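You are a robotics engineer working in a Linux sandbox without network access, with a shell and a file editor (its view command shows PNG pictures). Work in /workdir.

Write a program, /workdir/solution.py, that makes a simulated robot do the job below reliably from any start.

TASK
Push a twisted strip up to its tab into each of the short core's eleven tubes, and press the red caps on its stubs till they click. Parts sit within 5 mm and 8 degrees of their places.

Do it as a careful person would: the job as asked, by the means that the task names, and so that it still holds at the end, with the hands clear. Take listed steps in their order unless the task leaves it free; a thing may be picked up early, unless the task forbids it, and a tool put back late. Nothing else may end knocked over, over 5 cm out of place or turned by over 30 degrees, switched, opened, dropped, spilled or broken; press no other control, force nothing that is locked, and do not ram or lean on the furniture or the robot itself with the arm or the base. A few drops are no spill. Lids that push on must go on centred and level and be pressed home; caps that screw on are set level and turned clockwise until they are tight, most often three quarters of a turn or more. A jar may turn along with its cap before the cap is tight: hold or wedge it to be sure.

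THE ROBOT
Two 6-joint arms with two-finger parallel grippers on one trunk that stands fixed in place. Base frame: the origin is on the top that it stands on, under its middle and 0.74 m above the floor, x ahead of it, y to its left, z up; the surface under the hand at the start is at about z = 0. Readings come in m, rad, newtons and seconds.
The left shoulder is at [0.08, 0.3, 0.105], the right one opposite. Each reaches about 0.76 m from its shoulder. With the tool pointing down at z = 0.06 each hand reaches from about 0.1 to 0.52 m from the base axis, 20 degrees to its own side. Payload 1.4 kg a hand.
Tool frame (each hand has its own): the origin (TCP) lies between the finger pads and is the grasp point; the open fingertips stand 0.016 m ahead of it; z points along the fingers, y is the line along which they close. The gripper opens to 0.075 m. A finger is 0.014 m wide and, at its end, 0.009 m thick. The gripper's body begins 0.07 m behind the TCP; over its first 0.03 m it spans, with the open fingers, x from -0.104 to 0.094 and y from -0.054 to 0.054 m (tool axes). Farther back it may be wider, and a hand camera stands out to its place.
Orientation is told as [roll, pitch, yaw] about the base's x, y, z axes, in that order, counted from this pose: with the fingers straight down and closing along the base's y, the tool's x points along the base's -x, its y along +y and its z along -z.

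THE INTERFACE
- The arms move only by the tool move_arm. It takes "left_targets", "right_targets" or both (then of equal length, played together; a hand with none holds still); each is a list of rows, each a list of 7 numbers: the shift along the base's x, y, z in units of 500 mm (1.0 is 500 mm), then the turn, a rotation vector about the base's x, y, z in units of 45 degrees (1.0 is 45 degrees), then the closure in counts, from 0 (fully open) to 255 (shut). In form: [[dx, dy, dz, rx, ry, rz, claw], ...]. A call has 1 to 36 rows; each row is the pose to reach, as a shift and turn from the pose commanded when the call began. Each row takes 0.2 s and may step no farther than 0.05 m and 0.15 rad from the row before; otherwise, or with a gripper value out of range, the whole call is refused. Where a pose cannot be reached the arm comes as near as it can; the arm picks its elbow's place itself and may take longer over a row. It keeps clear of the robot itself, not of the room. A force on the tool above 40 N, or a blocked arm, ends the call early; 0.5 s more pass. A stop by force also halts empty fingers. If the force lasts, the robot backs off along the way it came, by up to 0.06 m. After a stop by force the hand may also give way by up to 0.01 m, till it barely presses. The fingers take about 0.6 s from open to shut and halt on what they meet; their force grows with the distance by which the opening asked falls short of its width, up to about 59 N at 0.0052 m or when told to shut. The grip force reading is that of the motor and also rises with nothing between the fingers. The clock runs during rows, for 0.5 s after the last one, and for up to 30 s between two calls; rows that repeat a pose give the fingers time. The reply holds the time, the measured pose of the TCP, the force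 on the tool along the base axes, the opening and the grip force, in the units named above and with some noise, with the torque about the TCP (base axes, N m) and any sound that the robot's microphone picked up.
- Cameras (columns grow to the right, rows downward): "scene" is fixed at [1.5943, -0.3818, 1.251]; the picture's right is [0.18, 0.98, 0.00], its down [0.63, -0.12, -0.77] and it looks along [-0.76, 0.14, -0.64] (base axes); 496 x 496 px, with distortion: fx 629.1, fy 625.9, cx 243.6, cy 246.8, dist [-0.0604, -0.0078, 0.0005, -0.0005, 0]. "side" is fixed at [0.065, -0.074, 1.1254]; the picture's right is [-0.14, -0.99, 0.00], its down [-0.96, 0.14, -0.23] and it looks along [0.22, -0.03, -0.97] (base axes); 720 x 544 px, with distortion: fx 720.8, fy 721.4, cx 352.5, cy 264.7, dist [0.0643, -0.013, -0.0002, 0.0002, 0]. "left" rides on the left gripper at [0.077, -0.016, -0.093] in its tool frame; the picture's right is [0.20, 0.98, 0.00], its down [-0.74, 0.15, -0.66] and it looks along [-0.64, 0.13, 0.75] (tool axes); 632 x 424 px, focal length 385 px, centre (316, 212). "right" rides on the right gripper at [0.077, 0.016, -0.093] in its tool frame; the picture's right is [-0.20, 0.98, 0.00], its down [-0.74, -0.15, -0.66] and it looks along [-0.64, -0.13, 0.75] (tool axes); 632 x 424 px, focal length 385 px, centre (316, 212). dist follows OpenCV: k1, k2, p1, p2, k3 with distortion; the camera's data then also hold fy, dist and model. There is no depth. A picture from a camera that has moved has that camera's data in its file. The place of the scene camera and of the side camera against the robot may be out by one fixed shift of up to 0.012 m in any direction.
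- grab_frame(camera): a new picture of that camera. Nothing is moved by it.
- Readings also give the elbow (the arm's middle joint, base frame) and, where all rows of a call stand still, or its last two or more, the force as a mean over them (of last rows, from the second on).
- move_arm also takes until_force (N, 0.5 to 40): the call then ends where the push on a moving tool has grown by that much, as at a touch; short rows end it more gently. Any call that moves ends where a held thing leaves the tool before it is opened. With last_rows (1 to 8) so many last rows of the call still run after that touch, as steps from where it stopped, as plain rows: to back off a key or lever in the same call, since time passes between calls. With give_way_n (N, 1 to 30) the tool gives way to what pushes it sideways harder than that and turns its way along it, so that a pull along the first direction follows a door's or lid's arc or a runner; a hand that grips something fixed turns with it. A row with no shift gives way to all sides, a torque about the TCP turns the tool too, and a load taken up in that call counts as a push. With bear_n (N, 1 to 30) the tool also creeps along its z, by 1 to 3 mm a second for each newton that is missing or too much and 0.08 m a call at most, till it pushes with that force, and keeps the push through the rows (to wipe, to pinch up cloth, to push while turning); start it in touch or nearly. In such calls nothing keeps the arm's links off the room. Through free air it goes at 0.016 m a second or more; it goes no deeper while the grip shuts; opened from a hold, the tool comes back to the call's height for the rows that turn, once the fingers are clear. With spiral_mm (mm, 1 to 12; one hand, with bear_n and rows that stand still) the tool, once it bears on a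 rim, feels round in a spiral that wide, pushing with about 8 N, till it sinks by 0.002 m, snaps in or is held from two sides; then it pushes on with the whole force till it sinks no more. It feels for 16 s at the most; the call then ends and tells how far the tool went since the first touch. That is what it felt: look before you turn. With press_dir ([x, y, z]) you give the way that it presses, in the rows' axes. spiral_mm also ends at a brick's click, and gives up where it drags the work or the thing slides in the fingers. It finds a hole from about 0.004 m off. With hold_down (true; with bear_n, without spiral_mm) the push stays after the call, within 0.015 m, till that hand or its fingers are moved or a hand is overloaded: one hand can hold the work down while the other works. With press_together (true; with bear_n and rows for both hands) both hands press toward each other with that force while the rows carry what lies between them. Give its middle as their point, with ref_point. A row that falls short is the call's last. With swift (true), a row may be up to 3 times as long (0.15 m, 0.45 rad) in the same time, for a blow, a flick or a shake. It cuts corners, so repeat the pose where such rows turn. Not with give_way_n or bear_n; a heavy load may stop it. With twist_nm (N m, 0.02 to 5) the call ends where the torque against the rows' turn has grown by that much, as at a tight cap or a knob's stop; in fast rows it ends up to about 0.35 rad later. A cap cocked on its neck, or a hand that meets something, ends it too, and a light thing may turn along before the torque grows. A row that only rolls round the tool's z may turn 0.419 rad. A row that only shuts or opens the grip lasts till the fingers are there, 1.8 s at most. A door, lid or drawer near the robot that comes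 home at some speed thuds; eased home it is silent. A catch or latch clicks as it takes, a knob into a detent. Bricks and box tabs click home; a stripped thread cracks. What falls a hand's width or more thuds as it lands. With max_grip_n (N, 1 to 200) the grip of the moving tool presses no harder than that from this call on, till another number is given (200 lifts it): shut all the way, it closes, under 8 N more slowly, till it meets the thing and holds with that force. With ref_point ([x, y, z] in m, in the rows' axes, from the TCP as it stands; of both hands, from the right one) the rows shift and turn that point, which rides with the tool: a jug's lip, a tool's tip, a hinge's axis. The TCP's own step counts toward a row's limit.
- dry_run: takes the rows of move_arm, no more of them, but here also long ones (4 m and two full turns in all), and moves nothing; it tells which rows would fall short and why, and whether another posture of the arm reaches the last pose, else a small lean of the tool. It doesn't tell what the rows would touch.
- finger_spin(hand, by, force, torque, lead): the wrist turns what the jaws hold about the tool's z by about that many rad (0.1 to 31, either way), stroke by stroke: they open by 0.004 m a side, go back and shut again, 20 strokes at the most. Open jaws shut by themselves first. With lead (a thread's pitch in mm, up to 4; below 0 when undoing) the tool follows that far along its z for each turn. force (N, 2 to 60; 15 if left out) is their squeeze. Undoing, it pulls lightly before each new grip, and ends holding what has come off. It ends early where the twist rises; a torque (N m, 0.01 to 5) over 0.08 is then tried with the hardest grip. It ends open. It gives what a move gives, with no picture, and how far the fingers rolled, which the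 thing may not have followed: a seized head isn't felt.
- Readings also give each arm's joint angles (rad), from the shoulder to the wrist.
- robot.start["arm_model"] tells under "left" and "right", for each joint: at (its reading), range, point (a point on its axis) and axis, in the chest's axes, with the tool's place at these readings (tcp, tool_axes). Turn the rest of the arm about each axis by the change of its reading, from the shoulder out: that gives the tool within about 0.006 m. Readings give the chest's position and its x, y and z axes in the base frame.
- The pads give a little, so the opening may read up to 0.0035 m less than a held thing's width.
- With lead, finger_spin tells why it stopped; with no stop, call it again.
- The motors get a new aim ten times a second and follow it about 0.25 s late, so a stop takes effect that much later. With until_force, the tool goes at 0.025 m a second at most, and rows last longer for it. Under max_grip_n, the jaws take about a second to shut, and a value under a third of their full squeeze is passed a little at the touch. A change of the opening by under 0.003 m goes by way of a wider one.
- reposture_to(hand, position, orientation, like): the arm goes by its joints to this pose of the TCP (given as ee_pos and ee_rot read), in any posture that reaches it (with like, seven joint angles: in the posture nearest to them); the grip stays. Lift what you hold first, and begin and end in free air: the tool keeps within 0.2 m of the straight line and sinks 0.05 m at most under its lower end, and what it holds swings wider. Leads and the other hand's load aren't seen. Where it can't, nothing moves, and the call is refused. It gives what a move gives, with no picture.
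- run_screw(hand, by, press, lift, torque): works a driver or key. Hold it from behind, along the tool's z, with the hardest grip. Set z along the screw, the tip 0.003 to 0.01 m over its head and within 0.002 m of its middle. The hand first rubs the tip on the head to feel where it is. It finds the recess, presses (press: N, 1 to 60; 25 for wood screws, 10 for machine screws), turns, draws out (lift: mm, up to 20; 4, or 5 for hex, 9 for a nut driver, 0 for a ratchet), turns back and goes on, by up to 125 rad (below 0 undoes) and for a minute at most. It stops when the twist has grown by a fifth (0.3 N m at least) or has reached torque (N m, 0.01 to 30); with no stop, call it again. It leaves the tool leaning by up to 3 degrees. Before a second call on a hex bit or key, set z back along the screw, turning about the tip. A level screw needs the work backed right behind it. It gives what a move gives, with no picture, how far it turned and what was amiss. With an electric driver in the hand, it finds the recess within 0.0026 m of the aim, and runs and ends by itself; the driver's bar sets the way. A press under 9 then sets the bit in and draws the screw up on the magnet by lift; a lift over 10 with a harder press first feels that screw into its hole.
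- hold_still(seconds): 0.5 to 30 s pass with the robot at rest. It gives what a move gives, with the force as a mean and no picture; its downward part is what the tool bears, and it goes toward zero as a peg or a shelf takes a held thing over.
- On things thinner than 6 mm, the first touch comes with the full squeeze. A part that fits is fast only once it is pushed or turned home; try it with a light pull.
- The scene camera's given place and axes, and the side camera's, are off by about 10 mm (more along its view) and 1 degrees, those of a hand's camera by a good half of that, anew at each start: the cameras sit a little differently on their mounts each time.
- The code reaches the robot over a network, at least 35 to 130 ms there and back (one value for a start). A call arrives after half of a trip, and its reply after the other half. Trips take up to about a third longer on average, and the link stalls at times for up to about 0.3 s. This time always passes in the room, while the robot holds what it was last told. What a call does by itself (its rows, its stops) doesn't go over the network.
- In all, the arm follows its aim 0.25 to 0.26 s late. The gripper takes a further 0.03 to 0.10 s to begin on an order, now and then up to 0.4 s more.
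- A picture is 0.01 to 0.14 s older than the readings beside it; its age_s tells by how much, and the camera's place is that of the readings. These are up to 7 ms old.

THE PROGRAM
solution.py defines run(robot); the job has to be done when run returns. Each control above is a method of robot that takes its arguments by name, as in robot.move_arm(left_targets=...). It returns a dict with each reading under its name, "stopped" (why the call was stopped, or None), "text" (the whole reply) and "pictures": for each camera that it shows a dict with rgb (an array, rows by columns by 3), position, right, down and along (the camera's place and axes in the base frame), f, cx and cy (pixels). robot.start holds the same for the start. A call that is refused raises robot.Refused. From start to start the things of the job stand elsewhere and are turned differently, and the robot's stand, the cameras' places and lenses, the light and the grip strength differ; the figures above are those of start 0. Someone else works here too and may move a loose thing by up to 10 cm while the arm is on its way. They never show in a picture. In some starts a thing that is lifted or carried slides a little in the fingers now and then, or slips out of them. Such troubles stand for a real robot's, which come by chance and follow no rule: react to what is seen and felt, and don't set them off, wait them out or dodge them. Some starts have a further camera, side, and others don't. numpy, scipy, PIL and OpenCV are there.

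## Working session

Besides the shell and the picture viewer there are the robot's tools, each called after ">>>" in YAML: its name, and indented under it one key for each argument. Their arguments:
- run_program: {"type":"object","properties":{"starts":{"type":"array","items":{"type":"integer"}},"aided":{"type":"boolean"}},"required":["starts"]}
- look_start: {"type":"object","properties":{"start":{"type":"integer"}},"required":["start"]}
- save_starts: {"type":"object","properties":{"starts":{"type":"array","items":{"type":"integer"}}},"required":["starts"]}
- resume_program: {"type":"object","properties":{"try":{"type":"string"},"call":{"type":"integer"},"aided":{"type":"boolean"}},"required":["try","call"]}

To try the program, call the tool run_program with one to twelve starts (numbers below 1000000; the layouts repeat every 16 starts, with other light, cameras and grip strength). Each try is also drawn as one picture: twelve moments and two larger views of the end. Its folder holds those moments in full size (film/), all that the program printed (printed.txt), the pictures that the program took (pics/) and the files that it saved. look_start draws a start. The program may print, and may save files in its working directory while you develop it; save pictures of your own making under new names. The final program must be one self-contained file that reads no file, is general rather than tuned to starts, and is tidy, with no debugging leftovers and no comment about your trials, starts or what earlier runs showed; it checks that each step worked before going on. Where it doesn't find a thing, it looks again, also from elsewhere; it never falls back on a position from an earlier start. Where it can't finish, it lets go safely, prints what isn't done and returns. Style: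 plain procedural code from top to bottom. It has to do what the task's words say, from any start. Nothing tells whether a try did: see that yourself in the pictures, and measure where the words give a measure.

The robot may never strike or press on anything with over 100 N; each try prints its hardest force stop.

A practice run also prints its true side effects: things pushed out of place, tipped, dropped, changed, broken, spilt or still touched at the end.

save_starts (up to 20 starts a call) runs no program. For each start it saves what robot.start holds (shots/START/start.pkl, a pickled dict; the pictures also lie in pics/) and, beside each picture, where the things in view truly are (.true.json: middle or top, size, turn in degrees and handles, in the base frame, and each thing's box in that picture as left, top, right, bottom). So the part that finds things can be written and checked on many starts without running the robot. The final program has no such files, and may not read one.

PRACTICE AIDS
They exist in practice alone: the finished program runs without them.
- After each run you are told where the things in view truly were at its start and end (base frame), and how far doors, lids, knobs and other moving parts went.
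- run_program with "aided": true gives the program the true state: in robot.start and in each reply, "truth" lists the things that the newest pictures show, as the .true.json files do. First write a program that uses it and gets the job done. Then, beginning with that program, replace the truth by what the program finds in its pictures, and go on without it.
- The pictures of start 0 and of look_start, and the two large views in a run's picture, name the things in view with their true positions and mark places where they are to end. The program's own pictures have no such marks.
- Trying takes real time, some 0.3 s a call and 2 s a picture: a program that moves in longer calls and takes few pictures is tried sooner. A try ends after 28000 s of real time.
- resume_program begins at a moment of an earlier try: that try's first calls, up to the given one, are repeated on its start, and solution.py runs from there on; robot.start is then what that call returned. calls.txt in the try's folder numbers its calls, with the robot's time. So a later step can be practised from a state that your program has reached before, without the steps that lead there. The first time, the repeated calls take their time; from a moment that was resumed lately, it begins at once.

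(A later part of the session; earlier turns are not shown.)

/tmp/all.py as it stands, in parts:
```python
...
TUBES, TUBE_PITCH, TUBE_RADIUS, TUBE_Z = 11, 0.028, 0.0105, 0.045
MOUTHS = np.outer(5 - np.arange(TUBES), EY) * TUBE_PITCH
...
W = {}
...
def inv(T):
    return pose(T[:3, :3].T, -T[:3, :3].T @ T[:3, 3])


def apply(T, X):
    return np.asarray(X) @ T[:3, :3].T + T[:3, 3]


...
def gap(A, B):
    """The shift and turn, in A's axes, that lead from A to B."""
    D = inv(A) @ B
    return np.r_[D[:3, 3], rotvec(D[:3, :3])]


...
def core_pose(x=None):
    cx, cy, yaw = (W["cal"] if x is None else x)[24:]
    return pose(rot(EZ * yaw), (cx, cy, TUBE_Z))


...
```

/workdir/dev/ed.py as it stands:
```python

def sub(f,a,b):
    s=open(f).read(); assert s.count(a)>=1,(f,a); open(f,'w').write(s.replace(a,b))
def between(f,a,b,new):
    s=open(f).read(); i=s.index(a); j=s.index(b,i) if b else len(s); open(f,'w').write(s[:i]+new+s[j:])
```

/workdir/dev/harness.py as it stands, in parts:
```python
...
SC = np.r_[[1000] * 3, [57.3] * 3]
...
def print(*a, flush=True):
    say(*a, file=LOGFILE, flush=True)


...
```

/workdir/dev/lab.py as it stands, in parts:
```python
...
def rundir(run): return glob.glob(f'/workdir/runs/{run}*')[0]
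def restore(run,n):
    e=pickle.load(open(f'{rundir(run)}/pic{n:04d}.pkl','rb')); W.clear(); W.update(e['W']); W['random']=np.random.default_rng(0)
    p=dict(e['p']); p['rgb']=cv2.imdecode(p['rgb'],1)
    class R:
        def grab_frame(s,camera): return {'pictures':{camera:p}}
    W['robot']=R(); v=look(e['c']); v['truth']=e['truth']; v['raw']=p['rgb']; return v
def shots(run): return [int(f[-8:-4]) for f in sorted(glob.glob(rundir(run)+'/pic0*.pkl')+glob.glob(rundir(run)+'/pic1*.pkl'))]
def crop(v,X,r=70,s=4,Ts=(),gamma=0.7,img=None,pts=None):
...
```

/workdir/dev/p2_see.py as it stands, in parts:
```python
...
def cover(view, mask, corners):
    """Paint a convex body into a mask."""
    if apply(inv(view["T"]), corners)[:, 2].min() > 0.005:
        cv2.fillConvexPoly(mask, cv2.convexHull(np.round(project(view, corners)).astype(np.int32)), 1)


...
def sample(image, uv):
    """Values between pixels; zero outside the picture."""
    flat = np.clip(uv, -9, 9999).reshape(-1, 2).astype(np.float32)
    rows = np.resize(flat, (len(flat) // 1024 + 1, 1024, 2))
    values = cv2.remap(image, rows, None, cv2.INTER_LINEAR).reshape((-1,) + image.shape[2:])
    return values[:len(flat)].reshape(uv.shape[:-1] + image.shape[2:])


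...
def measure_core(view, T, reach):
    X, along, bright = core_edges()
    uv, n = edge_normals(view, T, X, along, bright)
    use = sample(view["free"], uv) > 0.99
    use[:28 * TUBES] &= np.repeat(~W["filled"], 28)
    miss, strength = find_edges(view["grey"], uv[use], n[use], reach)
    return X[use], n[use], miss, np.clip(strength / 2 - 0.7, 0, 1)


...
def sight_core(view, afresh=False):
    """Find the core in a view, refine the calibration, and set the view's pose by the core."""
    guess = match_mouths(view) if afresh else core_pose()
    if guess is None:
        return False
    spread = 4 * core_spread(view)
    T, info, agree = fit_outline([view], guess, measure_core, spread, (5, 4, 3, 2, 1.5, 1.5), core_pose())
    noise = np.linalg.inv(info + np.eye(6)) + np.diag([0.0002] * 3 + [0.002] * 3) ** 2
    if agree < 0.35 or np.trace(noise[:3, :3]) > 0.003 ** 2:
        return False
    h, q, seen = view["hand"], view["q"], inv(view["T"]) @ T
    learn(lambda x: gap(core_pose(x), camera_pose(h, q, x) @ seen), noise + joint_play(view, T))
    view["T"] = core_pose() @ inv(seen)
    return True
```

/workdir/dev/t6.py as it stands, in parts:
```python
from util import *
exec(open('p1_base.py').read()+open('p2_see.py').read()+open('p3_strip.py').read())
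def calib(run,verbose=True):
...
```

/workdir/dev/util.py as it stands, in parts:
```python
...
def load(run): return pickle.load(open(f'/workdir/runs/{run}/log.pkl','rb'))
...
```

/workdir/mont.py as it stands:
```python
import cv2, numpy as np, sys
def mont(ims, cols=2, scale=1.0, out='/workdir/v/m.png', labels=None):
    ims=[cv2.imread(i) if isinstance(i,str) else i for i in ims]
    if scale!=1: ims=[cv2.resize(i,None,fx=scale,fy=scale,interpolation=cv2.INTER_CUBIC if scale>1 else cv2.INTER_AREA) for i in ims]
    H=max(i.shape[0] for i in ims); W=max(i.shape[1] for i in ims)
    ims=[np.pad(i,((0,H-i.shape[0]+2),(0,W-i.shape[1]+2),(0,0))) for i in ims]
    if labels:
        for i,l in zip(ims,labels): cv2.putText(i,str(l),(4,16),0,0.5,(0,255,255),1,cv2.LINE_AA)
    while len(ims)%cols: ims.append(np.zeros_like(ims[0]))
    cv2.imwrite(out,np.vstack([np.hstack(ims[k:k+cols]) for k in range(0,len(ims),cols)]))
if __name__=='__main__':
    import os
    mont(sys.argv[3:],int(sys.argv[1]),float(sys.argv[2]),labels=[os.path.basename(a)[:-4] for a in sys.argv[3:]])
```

```bash
cd /workdir/runs; cat $(ls -d */ | tail -1)dbg.txt | cut -c1-170
```

```text
51 checkpoint; sim 157.8 real 109 cpu 1
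51 chose 0 left [0.321,0.48,0.009] 48.91 45.86 False 
53 close True 223.2 [0.323,0.481,0.006] 48.7 47.88 d0053_close.jpg
53 plan -0.001481 (-0.063, 24, 5, 1, 0.001, 0.024, 24) False 
56 down 3.238 [-0.26,0.1,0.116] [6.2, -3.0, 18.6] 
57 at grasp [0.1,0.3,-4.7,0.0,-0.3,-0.0] 
58 shut 0.0007 53 True [1.0,4.6,-4.6,-1.5,0.2,0.3] 
63 grip True 187 288 [-0.4,0.6,-0.3,-0.2,1.5,0.1] 0.3205 d0063_grip.jpg
63 off 140.4 0.9131 2.812 
66 grip True 165 214 [-0.382,0.055,-0.685,-0.358,-0.181,-0.409] 0.3356 d0066_grip.jpg
66 enter None True 93.7 0.7679 1.565 [-0.5, 0.3, -0.6] 
67 in None 21.06 21.13 [-1.1, 0.2, -1.1] 
74 pushed -1.374 [-2.9, 0.6, -0.8] [0.1,0.8,2.3,0.2,1.6,0.5] 
77 tab True 0.8691 [-0.0,0.2,-1.4,-14.5,-0.0,-0.0] [(0.409, 0.042, 165)] d0077_tab.jpg
82 squared True [-4.5, -0.6, 4.4] [-0.344,-0.037,0.267,0.162,-0.096,0.007] 
86 tab True 0.9111 [-0.1,0.6,-1.4,-9.6,-0.0,0.0] [(0.409, 0.042, 170)] d0086_tab.jpg
93 squared True [-5.8, -1.2, 8.5] [-0.287,0.569,-0.227,0.025,0.26,0.301] 
97 tab True 0.9697 [-0.2,-0.4,-1.4,7.5,-0.0,-0.1] [(0.409, 0.043, 172)] d0097_tab.jpg
104 squared True [-5.2, 0.0, 3.1] [0.151,0.102,-0.016,0.084,0.46,0.023] 
108 tab True 0.9211 [0.1,-0.6,-1.4,-0.2,-0.0,0.0] [(0.409, 0.043, 180)] d0108_tab.jpg
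108 checkpoint; sim 239.5 real 205 cpu 12
108 chose 1 left [0.186,0.166,0.012] 60.66 44 False 
110 close True 218 [0.188,0.167,0.009] 60.28 47.45 d0110_close.jpg
110 plan -0.0001801 (-0.063, 8, 5, 1, 0.003, 0.029, 39) False 
114 down 0.6976 [0.352,-0.053,-0.046] [0.4, 0.0, 12.3] 
115 at grasp [-0.3,0.2,-1.2,0.2,-0.0,0.2] 
116 shut 0.0012 53.2 True [-0.7,0.5,-1.6,-0.0,0.1,0.3] 
121 grip True 186 304 [-2.7,0.3,4.6,0.3,2.0,-0.8] 0.318 d0121_grip.jpg
121 off 142.2 5.102 1.001 
124 grip True 190 308 [0.187,-0.306,0.103,0.1,0.134,-0.113] 0.3201 d0124_grip.jpg
124 off 133.3 0.2361 0.1204 
127 grip True 153 224 [0.415,0.289,0.23,-0.767,0.151,0.129] 0.3316 d0127_grip.jpg
127 enter None True 94.12 1.375 1.872 [-1.5, 0.6, -0.2] 
128 in None 29.45 28.57 [-0.6, 0.2, -0.7] 
133 pushed -1.615 [-3.0, 1.4, -0.5] [0.4,0.8,3.1,0.3,0.7,0.4] 
136 tab True 0.842 [0.0,0.5,-1.4,-14.2,-0.0,0.0] [(0.409, 0.042, 165)] d0136_tab.jpg
141 squared True [-1.2, 1.3, 0.2] [-0.009,-0.72,0.195,0.122,-0.077,0.192] 
145 tab True 0.8395 [0.1,-0.0,-1.4,-0.1,-0.0,0.0] [(0.409, 0.043, 180)] d0145_tab.jpg
145 checkpoint; sim 297.5 real 268 cpu 22
145 chose 2 left [0.278,0.031,0.004] -14.34 48.94 False 
148 close True 218.3 [0.279,0.034,0.008] -15.88 46.28 d0148_close.jpg
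148 plan -0.0005438 (-0.063, 16, 15, 1, 0.001, 0.026, 30) False 
153 down 2.685 [0.382,0.136,0.069] [-2.2, -0.7, 10.0] 
154 at grasp [-1.1,-0.4,-4.6,0.1,0.1,0.3] 
155 shut 0.0004 52.3 True [-1.0,1.6,-4.2,-0.4,0.2,0.1] 
160 grip True 181 302 [-2.5,0.3,1.8,0.2,1.6,-0.2] 0.337 d0160_grip.jpg
160 off 143 3.243 1.044 
165 grip True 139 226 [0.419,0.105,-0.05,-0.058,0.195,-0.001] 0.352 d0165_grip.jpg
165 enter None True 94.18 1.241 0.5358 [-0.9, 1.2, -1.2] 
166 in None 16.19 15.35 [-1.0, -0.4, -0.5] 
170 pushed -1.51 [-2.2, 0.1, 0.2] [-0.5,0.6,1.8,0.0,0.6,0.1] 
173 tab True 0.8658 [0.2,0.3,-1.4,-14.2,0.0,-0.1] [(0.409, 0.042, 165)] d0173_tab.jpg
177 squared True [-4.3, 1.6, 1.1] [-0.793,0.115,0.088,-0.191,-0.073,0.223] 
181 tab True 0.9089 [-0.0,-0.5,-1.4,-0.3,-0.0,-0.0] [(0.409, 0.043, 180)] d0181_tab.jpg
181 checkpoint; sim 350.6 real 324 cpu 29
181 chose 3 right [0.339,-0.41,0.02] 2.71 -5.197 False 
183 close True 179.4 [0.338,-0.417,0.013] 5.2 -0.5075 d0183_close.jpg
183 plan 0.0008292 (-0.063, 0, 15, 1, 0.007, 0.014, -1) False 
186 down -1.94 [-0.102,0.303,0.005] [-0.2, 0.0, 0.8] 
187 at grasp [-0.1,0.3,1.8,-0.0,0.1,0.1] 
188 shut 0.0008 53 True [-0.1,0.2,1.8,0.1,0.1,0.0] 
194 grip False 132 264 [-0.88,-0.383,-0.323,-0.571,-0.147,-0.305] 0.336 d0194_grip.jpg
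194 off 140 1.015 1.967 
198 grip False 98 220 [0.4,-0.0,-1.0,0.1,-0.1,-0.4] 0.3484 d0198_grip.jpg
198 enter None False 93.78 0.5909 1.101 [0.2, -1.1, -0.5] 
200 grip False 137 264 [1.1,-0.4,-0.2,-0.2,0.1,-0.4] 0.3369 d0200_grip.jpg
200 off 138.7 1.208 1.732 
205 grip False 104 222 [-0.17,-0.147,-0.761,-0.024,-0.009,-0.527] 0.3492 d0205_grip.jpg
205 enter None True 94.35 1.754 2.973 [-0.2, -1.8, -0.7] 
206 in None 17.68 19.55 [-2.7, -3.0, -1.3] 
212 pushed -1.344 [-2.7, -1.8, -0.2] [-0.7,-0.2,1.3,-0.1,1.0,-0.2] 
215 tab True 0.8623 [0.2,0.2,-1.4,14.7,0.0,-0.0] [(0.409, 0.042, 15)] d0215_tab.jpg
222 squared True [-8.1, -3.2, 7.6] [-0.0,-1.1,-0.1,0.2,0.3,-0.2] 
226 tab True 0.906 [0.2,0.9,-1.4,0.1,-0.0,-0.1] [(0.409, 0.043, 0)] d0226_tab.jpg
226 checkpoint; sim 421.5 real 416 cpu 42
226 chose 4 left [0.298,-0.085,0.006] -128.3 1.155 False 
229 scan True 232.4 [0.3,-0.087,0.012] -128.6 0.8856 d0229_scan.jpg
229 plan 0.0007581 (-0.063, 32, 5, 1, 0.001, 0.026, -31) False 
235 down 0.3072 [-0.3,1.3,-0.6] [-5.3, 2.5, 6.0] 
236 at grasp [0.2,0.3,-1.3,0.0,0.3,0.1] 
237 shut 0.0009 52.9 True [-0.8,0.8,-2.0,0.0,0.3,0.2] 
242 grip True 159 236 [-1.8,-0.4,-4.4,-0.2,-4.0,0.2] 0.2844 d0242_grip.jpg
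242 off 142.7 4.243 5.94 
245 grip True 168 240 [0.3,0.167,-0.48,0.209,-0.014,0.175] 0.2864 d0245_grip.jpg
245 off 133.5 0.433 0.7574 
248 grip True 116 220 [-0.154,0.164,-0.042,-0.386,0.077,-0.028] 0.3027 d0248_grip.jpg
248 enter None True 94.6 1.016 0.4891 [-1.5, 0.5, -0.3] 
249 in None 22.8 23.51 [-0.3, 1.0, -0.6] 
253 pushed -1.704 [-1.3, 1.5, 0.5] [-0.2,0.3,2.5,0.3,1.0,0.6] 
256 tab True 0.9352 [0.4,-0.2,-1.5,0.3,-0.0,0.0] [(0.409, 0.043, 0)] d0256_tab.jpg
256 checkpoint; sim 476.8 real 486 cpu 50
256 chose 5 left [0.358,0.375,0.025] -1.125 -7.575 True 
258 close True 217.6 [0.357,0.372,0.028] -0.5978 0.04899 d0258_close.jpg
258 plan 0 (-0.005, 0, 15, 1, 0.007, 0.027, 0) True 
262 down -1.653 [-0.929,0.363,-0.001] [0.8, 0.3, 0.9] 
263 at grasp [0.158,-0.225,0.85,-0.055,-0.078,0.399] 
264 shut 0.0086 53.6 True [-0.298,0.171,0.736,0.169,-0.009,0.177] 
268 down -1.344 [-0.138,0.419,0.0] [-1.8, 0.9, 18.8] 
269 laid [0.194,0.123,0.009] -18.95 0.09797 0.0083 
271 checkpoint; sim 514.3 real 537 cpu 66
271 chose 5 left [0.356,0.339,0.029] -0.3824 0.07927 False 
273 close True 207.6 [0.357,0.339,0.028] -0.597 -0.05428 d0273_close.jpg
273 plan 0 (-0.063, 0, 5, 1, 0.001, 0.014, 0) False 
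276 down -1.106 [-0.419,-0.118,0.001] [0.3, -0.9, 5.8] 
277 at grasp [0.386,-0.022,0.776,0.193,-0.301,0.26] 
278 shut 0.001 52.8 True [-0.191,0.191,0.949,0.026,-0.306,0.317] 
283 grip True 194 312 [-2.1,0.0,2.6,0.7,0.8,0.2] 0.3062 d0283_grip.jpg
283 off 142 3.844 1.828 
289 grip True 146 232 [-0.214,-0.037,-0.232,0.173,0.145,0.168] 0.3075 d0289_grip.jpg
289 enter None True 95 0.8793 0.6096 [-0.6, 0.1, -0.7] 
290 in None 26.45 26.07 [-2.0, 3.4, -1.4] 
295 pushed -1.899 [-2.3, -1.7, 0.8] [-1.1,1.2,1.7,0.0,1.2,0.4] 
298 tab True 0.9281 [0.4,0.6,-1.5,0.3,-0.0,0.0] [(0.409, 0.043, 0)] d0298_tab.jpg
298 checkpoint; sim 556.6 real 593 cpu 71
298 chose 6 left [0.194,0.123,0.009] -18.95 0.09797 False 
300 close True 202.8 [0.193,0.123,0.01] -19.83 -0.1385 d0300_close.jpg
300 plan -0.0002926 (-0.063, 0, 15, 1, 0.007, 0.014, 0) False 
303 down -0.4329 [-0.063,0.431,0.007] [-0.9, 0.3, 15.8] 
304 at grasp [0.183,-0.014,-0.008,-0.286,-0.025,0.141] 
305 shut 0.0012 52.4 True [-0.4,-1.1,0.3,0.2,-0.0,0.0] 
310 grip True 183 270 [-0.9,0.4,2.4,0.2,0.8,0.3] 0.3063 d0310_grip.jpg
310 off 141.7 4.265 2.679 
314 grip True 186 264 [-0.66,0.023,0.289,0.275,0.247,0.062] 0.3082 d0314_grip.jpg
314 off 134.6 0.4128 0.07972 
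320 grip True 136 192 [0.02,-0.085,-0.596,-0.066,0.011,-0.054] 0.3221 d0320_grip.jpg
320 enter None True 92.74 1.094 1.746 [0.0, -0.1, 0.2] 
321 in None 20.98 21.26 [0.3, -1.8, 0.1] 
326 pushed -2.028 [-2.4, 1.8, -0.3] [-0.7,0.6,2.4,-0.1,1.2,0.3] 
329 tab True 0.8998 [0.2,-0.6,-1.4,-0.1,-0.0,0.0] [(0.409, 0.043, 0)] d0329_tab.jpg
329 checkpoint; sim 603.0 real 657 cpu 79
329 chose 7 left [0.212,0.36,0.004] 90.39 47.73 True 
331 close True 178.3 [0.213,0.355,0.008] 90.47 44.51 d0331_close.jpg
331 plan -0.0009412 (-0.063, 16, 5, 1, 0.005, 0.025, 29) False 
335 down 2.834 [0.886,-0.194,-0.249] [2.7, 2.0, 19.2] 
336 at grasp [-0.2,-0.3,-4.3,0.0,0.0,-0.1] 
337 shut 0.0008 52.8 True [-0.6,1.3,-4.8,-0.2,0.2,0.1] 
342 grip True 172 264 [-0.8,-0.1,-2.7,-0.1,-1.7,0.3] 0.3329 d0342_grip.jpg
342 off 140.6 2.644 1.073 
348 grip True 160 240 [-0.747,0.017,-0.291,0.479,0.125,-0.026] 0.3373 d0348_grip.jpg
348 enter None True 94.32 0.5221 0.3169 [-0.8, 1.8, 0.0] 
349 in None 26.81 27.44 [-1.1, 2.4, -1.1] 
356 pushed -2.156 [-2.1, 1.1, -0.2] [-1.0,0.5,2.3,0.1,0.7,0.5] 
359 tab True 0.8788 [0.4,0.1,-1.5,0.4,-0.0,-0.0] [(0.409, 0.043, 179)] d0359_tab.jpg
359 checkpoint; sim 665.5 real 737 cpu 89
359 chose 8 right [0.286,-0.176,0.007] -177.3 10.51 True 
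362 close True 201.5 [0.285,-0.178,0.01] -178.5 8.695 d0362_close.jpg
362 plan -0.0003237 (-0.003, 0, 15, -1, 0.007, 0.027, 0) True 
365 down 0.8346 [0.553,0.236,0.016] [-0.5, 0.5, 15.3] 
366 at grasp [-1.1,0.5,-1.3,-0.1,-0.5,0.2] 
367 shut 0.0081 52.9 True [-1.1,-0.3,-1.2,0.1,-0.1,0.1] 
371 down 2.863 [-1.4,-0.0,0.0] [0.1, -3.8, 21.1] 
372 laid [0.19,0.066,0.009] -21.72 17.39 0.008 
exit
374 checkpoint; sim 700.9 real 782 cpu 97
```

```bash
cd /workdir/dev; cat > t26.py <<'EOF'
from lab import *
run=sys.argv[1]; last={}
for n in shots(run):
    e=pickle.load(open(f'{rundir(run)}/pic{n:04d}.pkl','rb')); out=[]
    for x in e['truth'] or []:
        if x['name'][0]=='t' and abs(x['centre'][2]-0.044)<0.005 and abs(x['yaw'])<3 and x['centre'][0]>e['W']['cal'][24]+0.035:
            k=int(round(5-(x['centre'][1]-e['W']['cal'][25])/0.028)); s=(x['centre'][0],min(x['tilt'],180-x['tilt']))
            if last.get(k)!=s: out.append((k,s)); last[k]=s
    if out: print(n,out)
EOF
python t26.py 011; cd ../runs/011_start4; python ../../mont.py 2 0.62 d0194_grip.jpg d0198_grip.jpg d0248_grip.jpg d0215_tab.jpg
```

```text
77 [(0, (0.409, 15))]
86 [(0, (0.409, 10))]
97 [(0, (0.409, 8))]
108 [(0, (0.409, 0))]
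136 [(1, (0.409, 15))]
145 [(1, (0.409, 0))]
173 [(2, (0.409, 15))]
181 [(2, (0.409, 0))]
215 [(3, (0.409, 15))]
226 [(2, (0.406, 15)), (3, (0.409, 0))]
256 [(4, (0.409, 0))]
298 [(5, (0.409, 0))]
329 [(6, (0.409, 0))]
359 [(7, (0.409, 1))]
```

View /workdir/v/m.png

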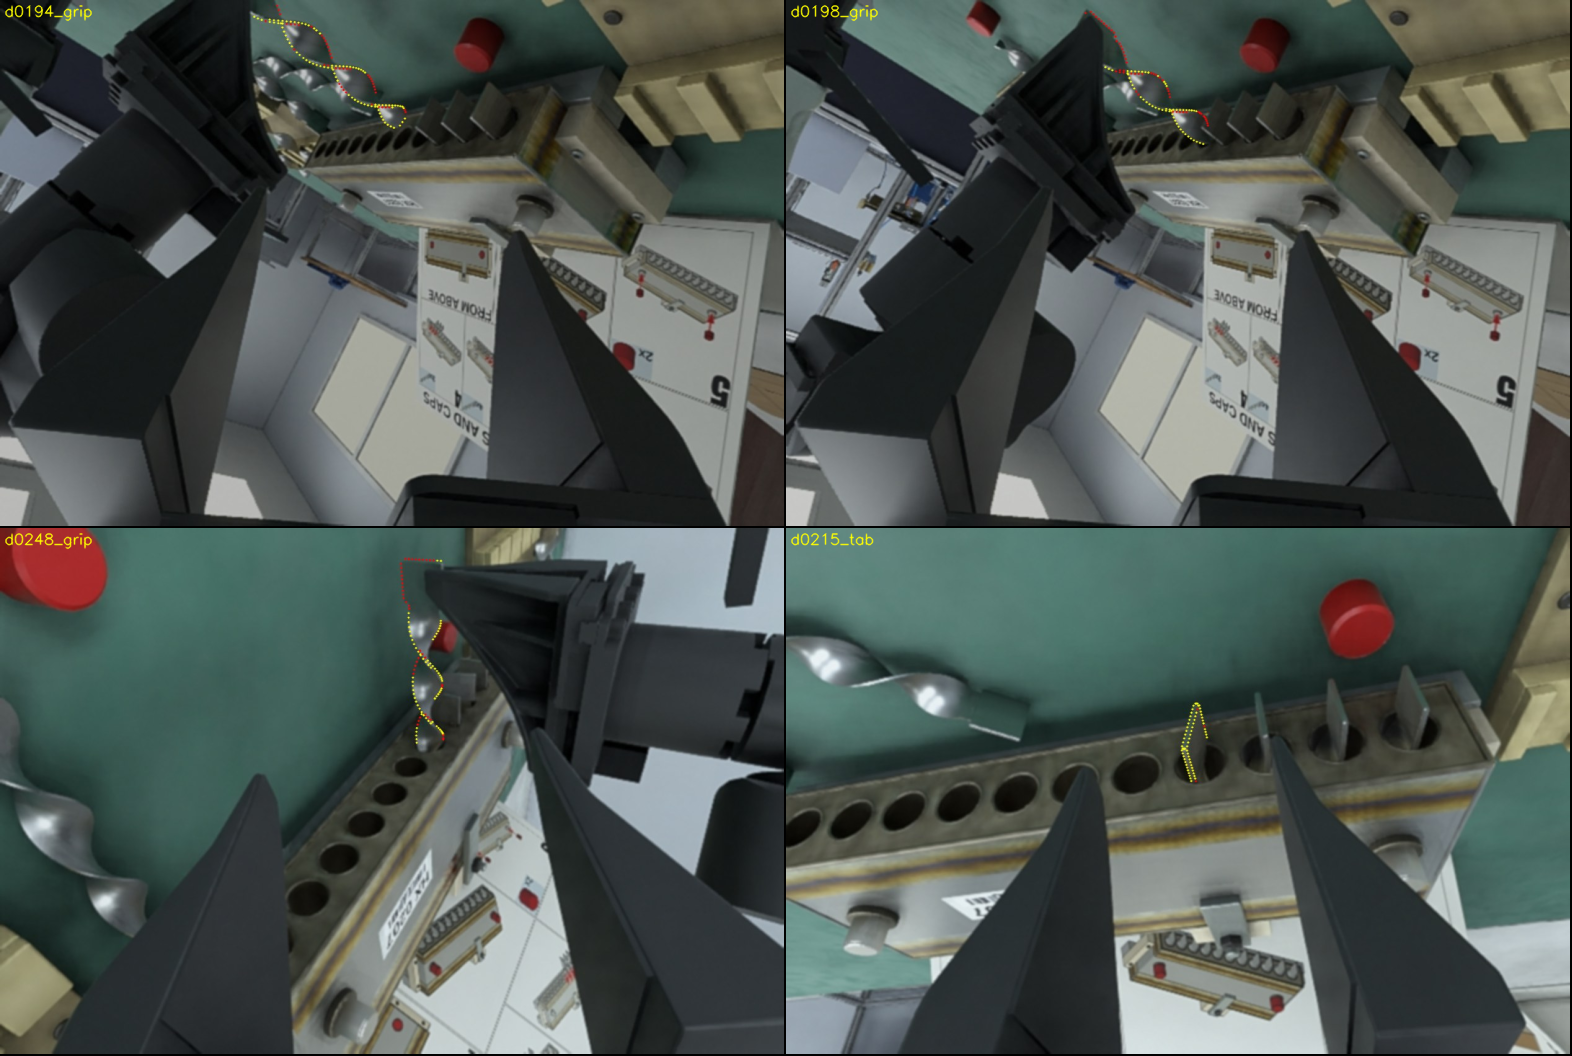

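```bash
cd /workdir/dev; python - <<'EOF'
from ed import *
sub('p2_see.py','''    use = sample(view["free"], uv) > 0.99
    use[:28 * TUBES] &= np.repeat(~W["filled"], 28)
''','''    tabs = np.zeros(view["grey"].shape, np.uint8)
    for mouth in MOUTHS[W["filled"]]:
        cover(view, tabs, apply(T, mouth + list(itertools.product((-0.023, 0), (-0.003, 0.003), (-0.014, 0.012)))))
    use = (sample(view["free"], uv) > 0.99) & (sample(tabs, uv) == 0)
''')
sub('p2_see.py','''    if agree < 0.35 or''','''    W["dbg"] = agree, np.sqrt(np.diag(noise))  #DBG
    if agree < 0.35 or''')
EOF
cat > t27.py <<'EOF'
from lab import *
ims=[]
for n in (194,198,200,205,248,215,329,342,348,359):
    v=restore('011',n); T0=v['T'].copy(); ok=sight_core(v); print(n,ok,round(W['dbg'][0],2),W['dbg'][1]*SC,gap(inv(T0)@core_pose(),inv(v['T'])@core_pose())*SC)
    if n in (194,342,359,248): ims.append(crop(v,core_pose()[:3,3],130,3,[(core_pose(),measure_core)]))
mont(ims,2,1)
EOF
python t27.py
```

```text
194 True 0.99 [0.992 2.06  0.849 0.225 0.344 0.21 ] [-1.246  0.035  0.584 -0.377  0.337  0.058]
198 True 0.93 [1.081 2.236 0.916 0.249 0.371 0.237] [-1.219 -0.078  0.607 -0.374  0.345  0.047]
200 True 0.99 [0.994 2.058 0.85  0.226 0.353 0.211] [-1.254 -0.155  0.595 -0.362  0.288  0.023]
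205 True 0.96 [1.078 2.235 0.913 0.249 0.367 0.234] [-1.298 -0.111  0.594 -0.358  0.306  0.065]
248 True 0.89 [0.574 0.547 0.395 0.228 0.214 0.267] [-1.055  0.356 -0.271 -0.011 -0.021  0.16 ]
215 True 0.96 [0.25  0.221 0.243 0.144 0.269 0.147] [ 0.109 -1.254  2.043  0.177 -0.056 -0.043]
329 True 0.94 [0.268 0.23  0.294 0.191 0.238 0.183] [-0.191  0.151  0.966  0.011 -0.033  0.133]
342 True 1.0 [0.52  1.173 0.733 0.318 0.37  0.182] [-2.365  0.639 -1.08  -0.093  0.173  0.137]
348 True 0.91 [0.58  1.211 0.755 0.328 0.377 0.19 ] [-1.962  0.519 -0.927 -0.066  0.159  0.122]
359 True 0.95 [0.293 0.228 0.334 0.208 0.224 0.193] [-0.246  0.197  1.027 -0.046 -0.004  0.098]
```

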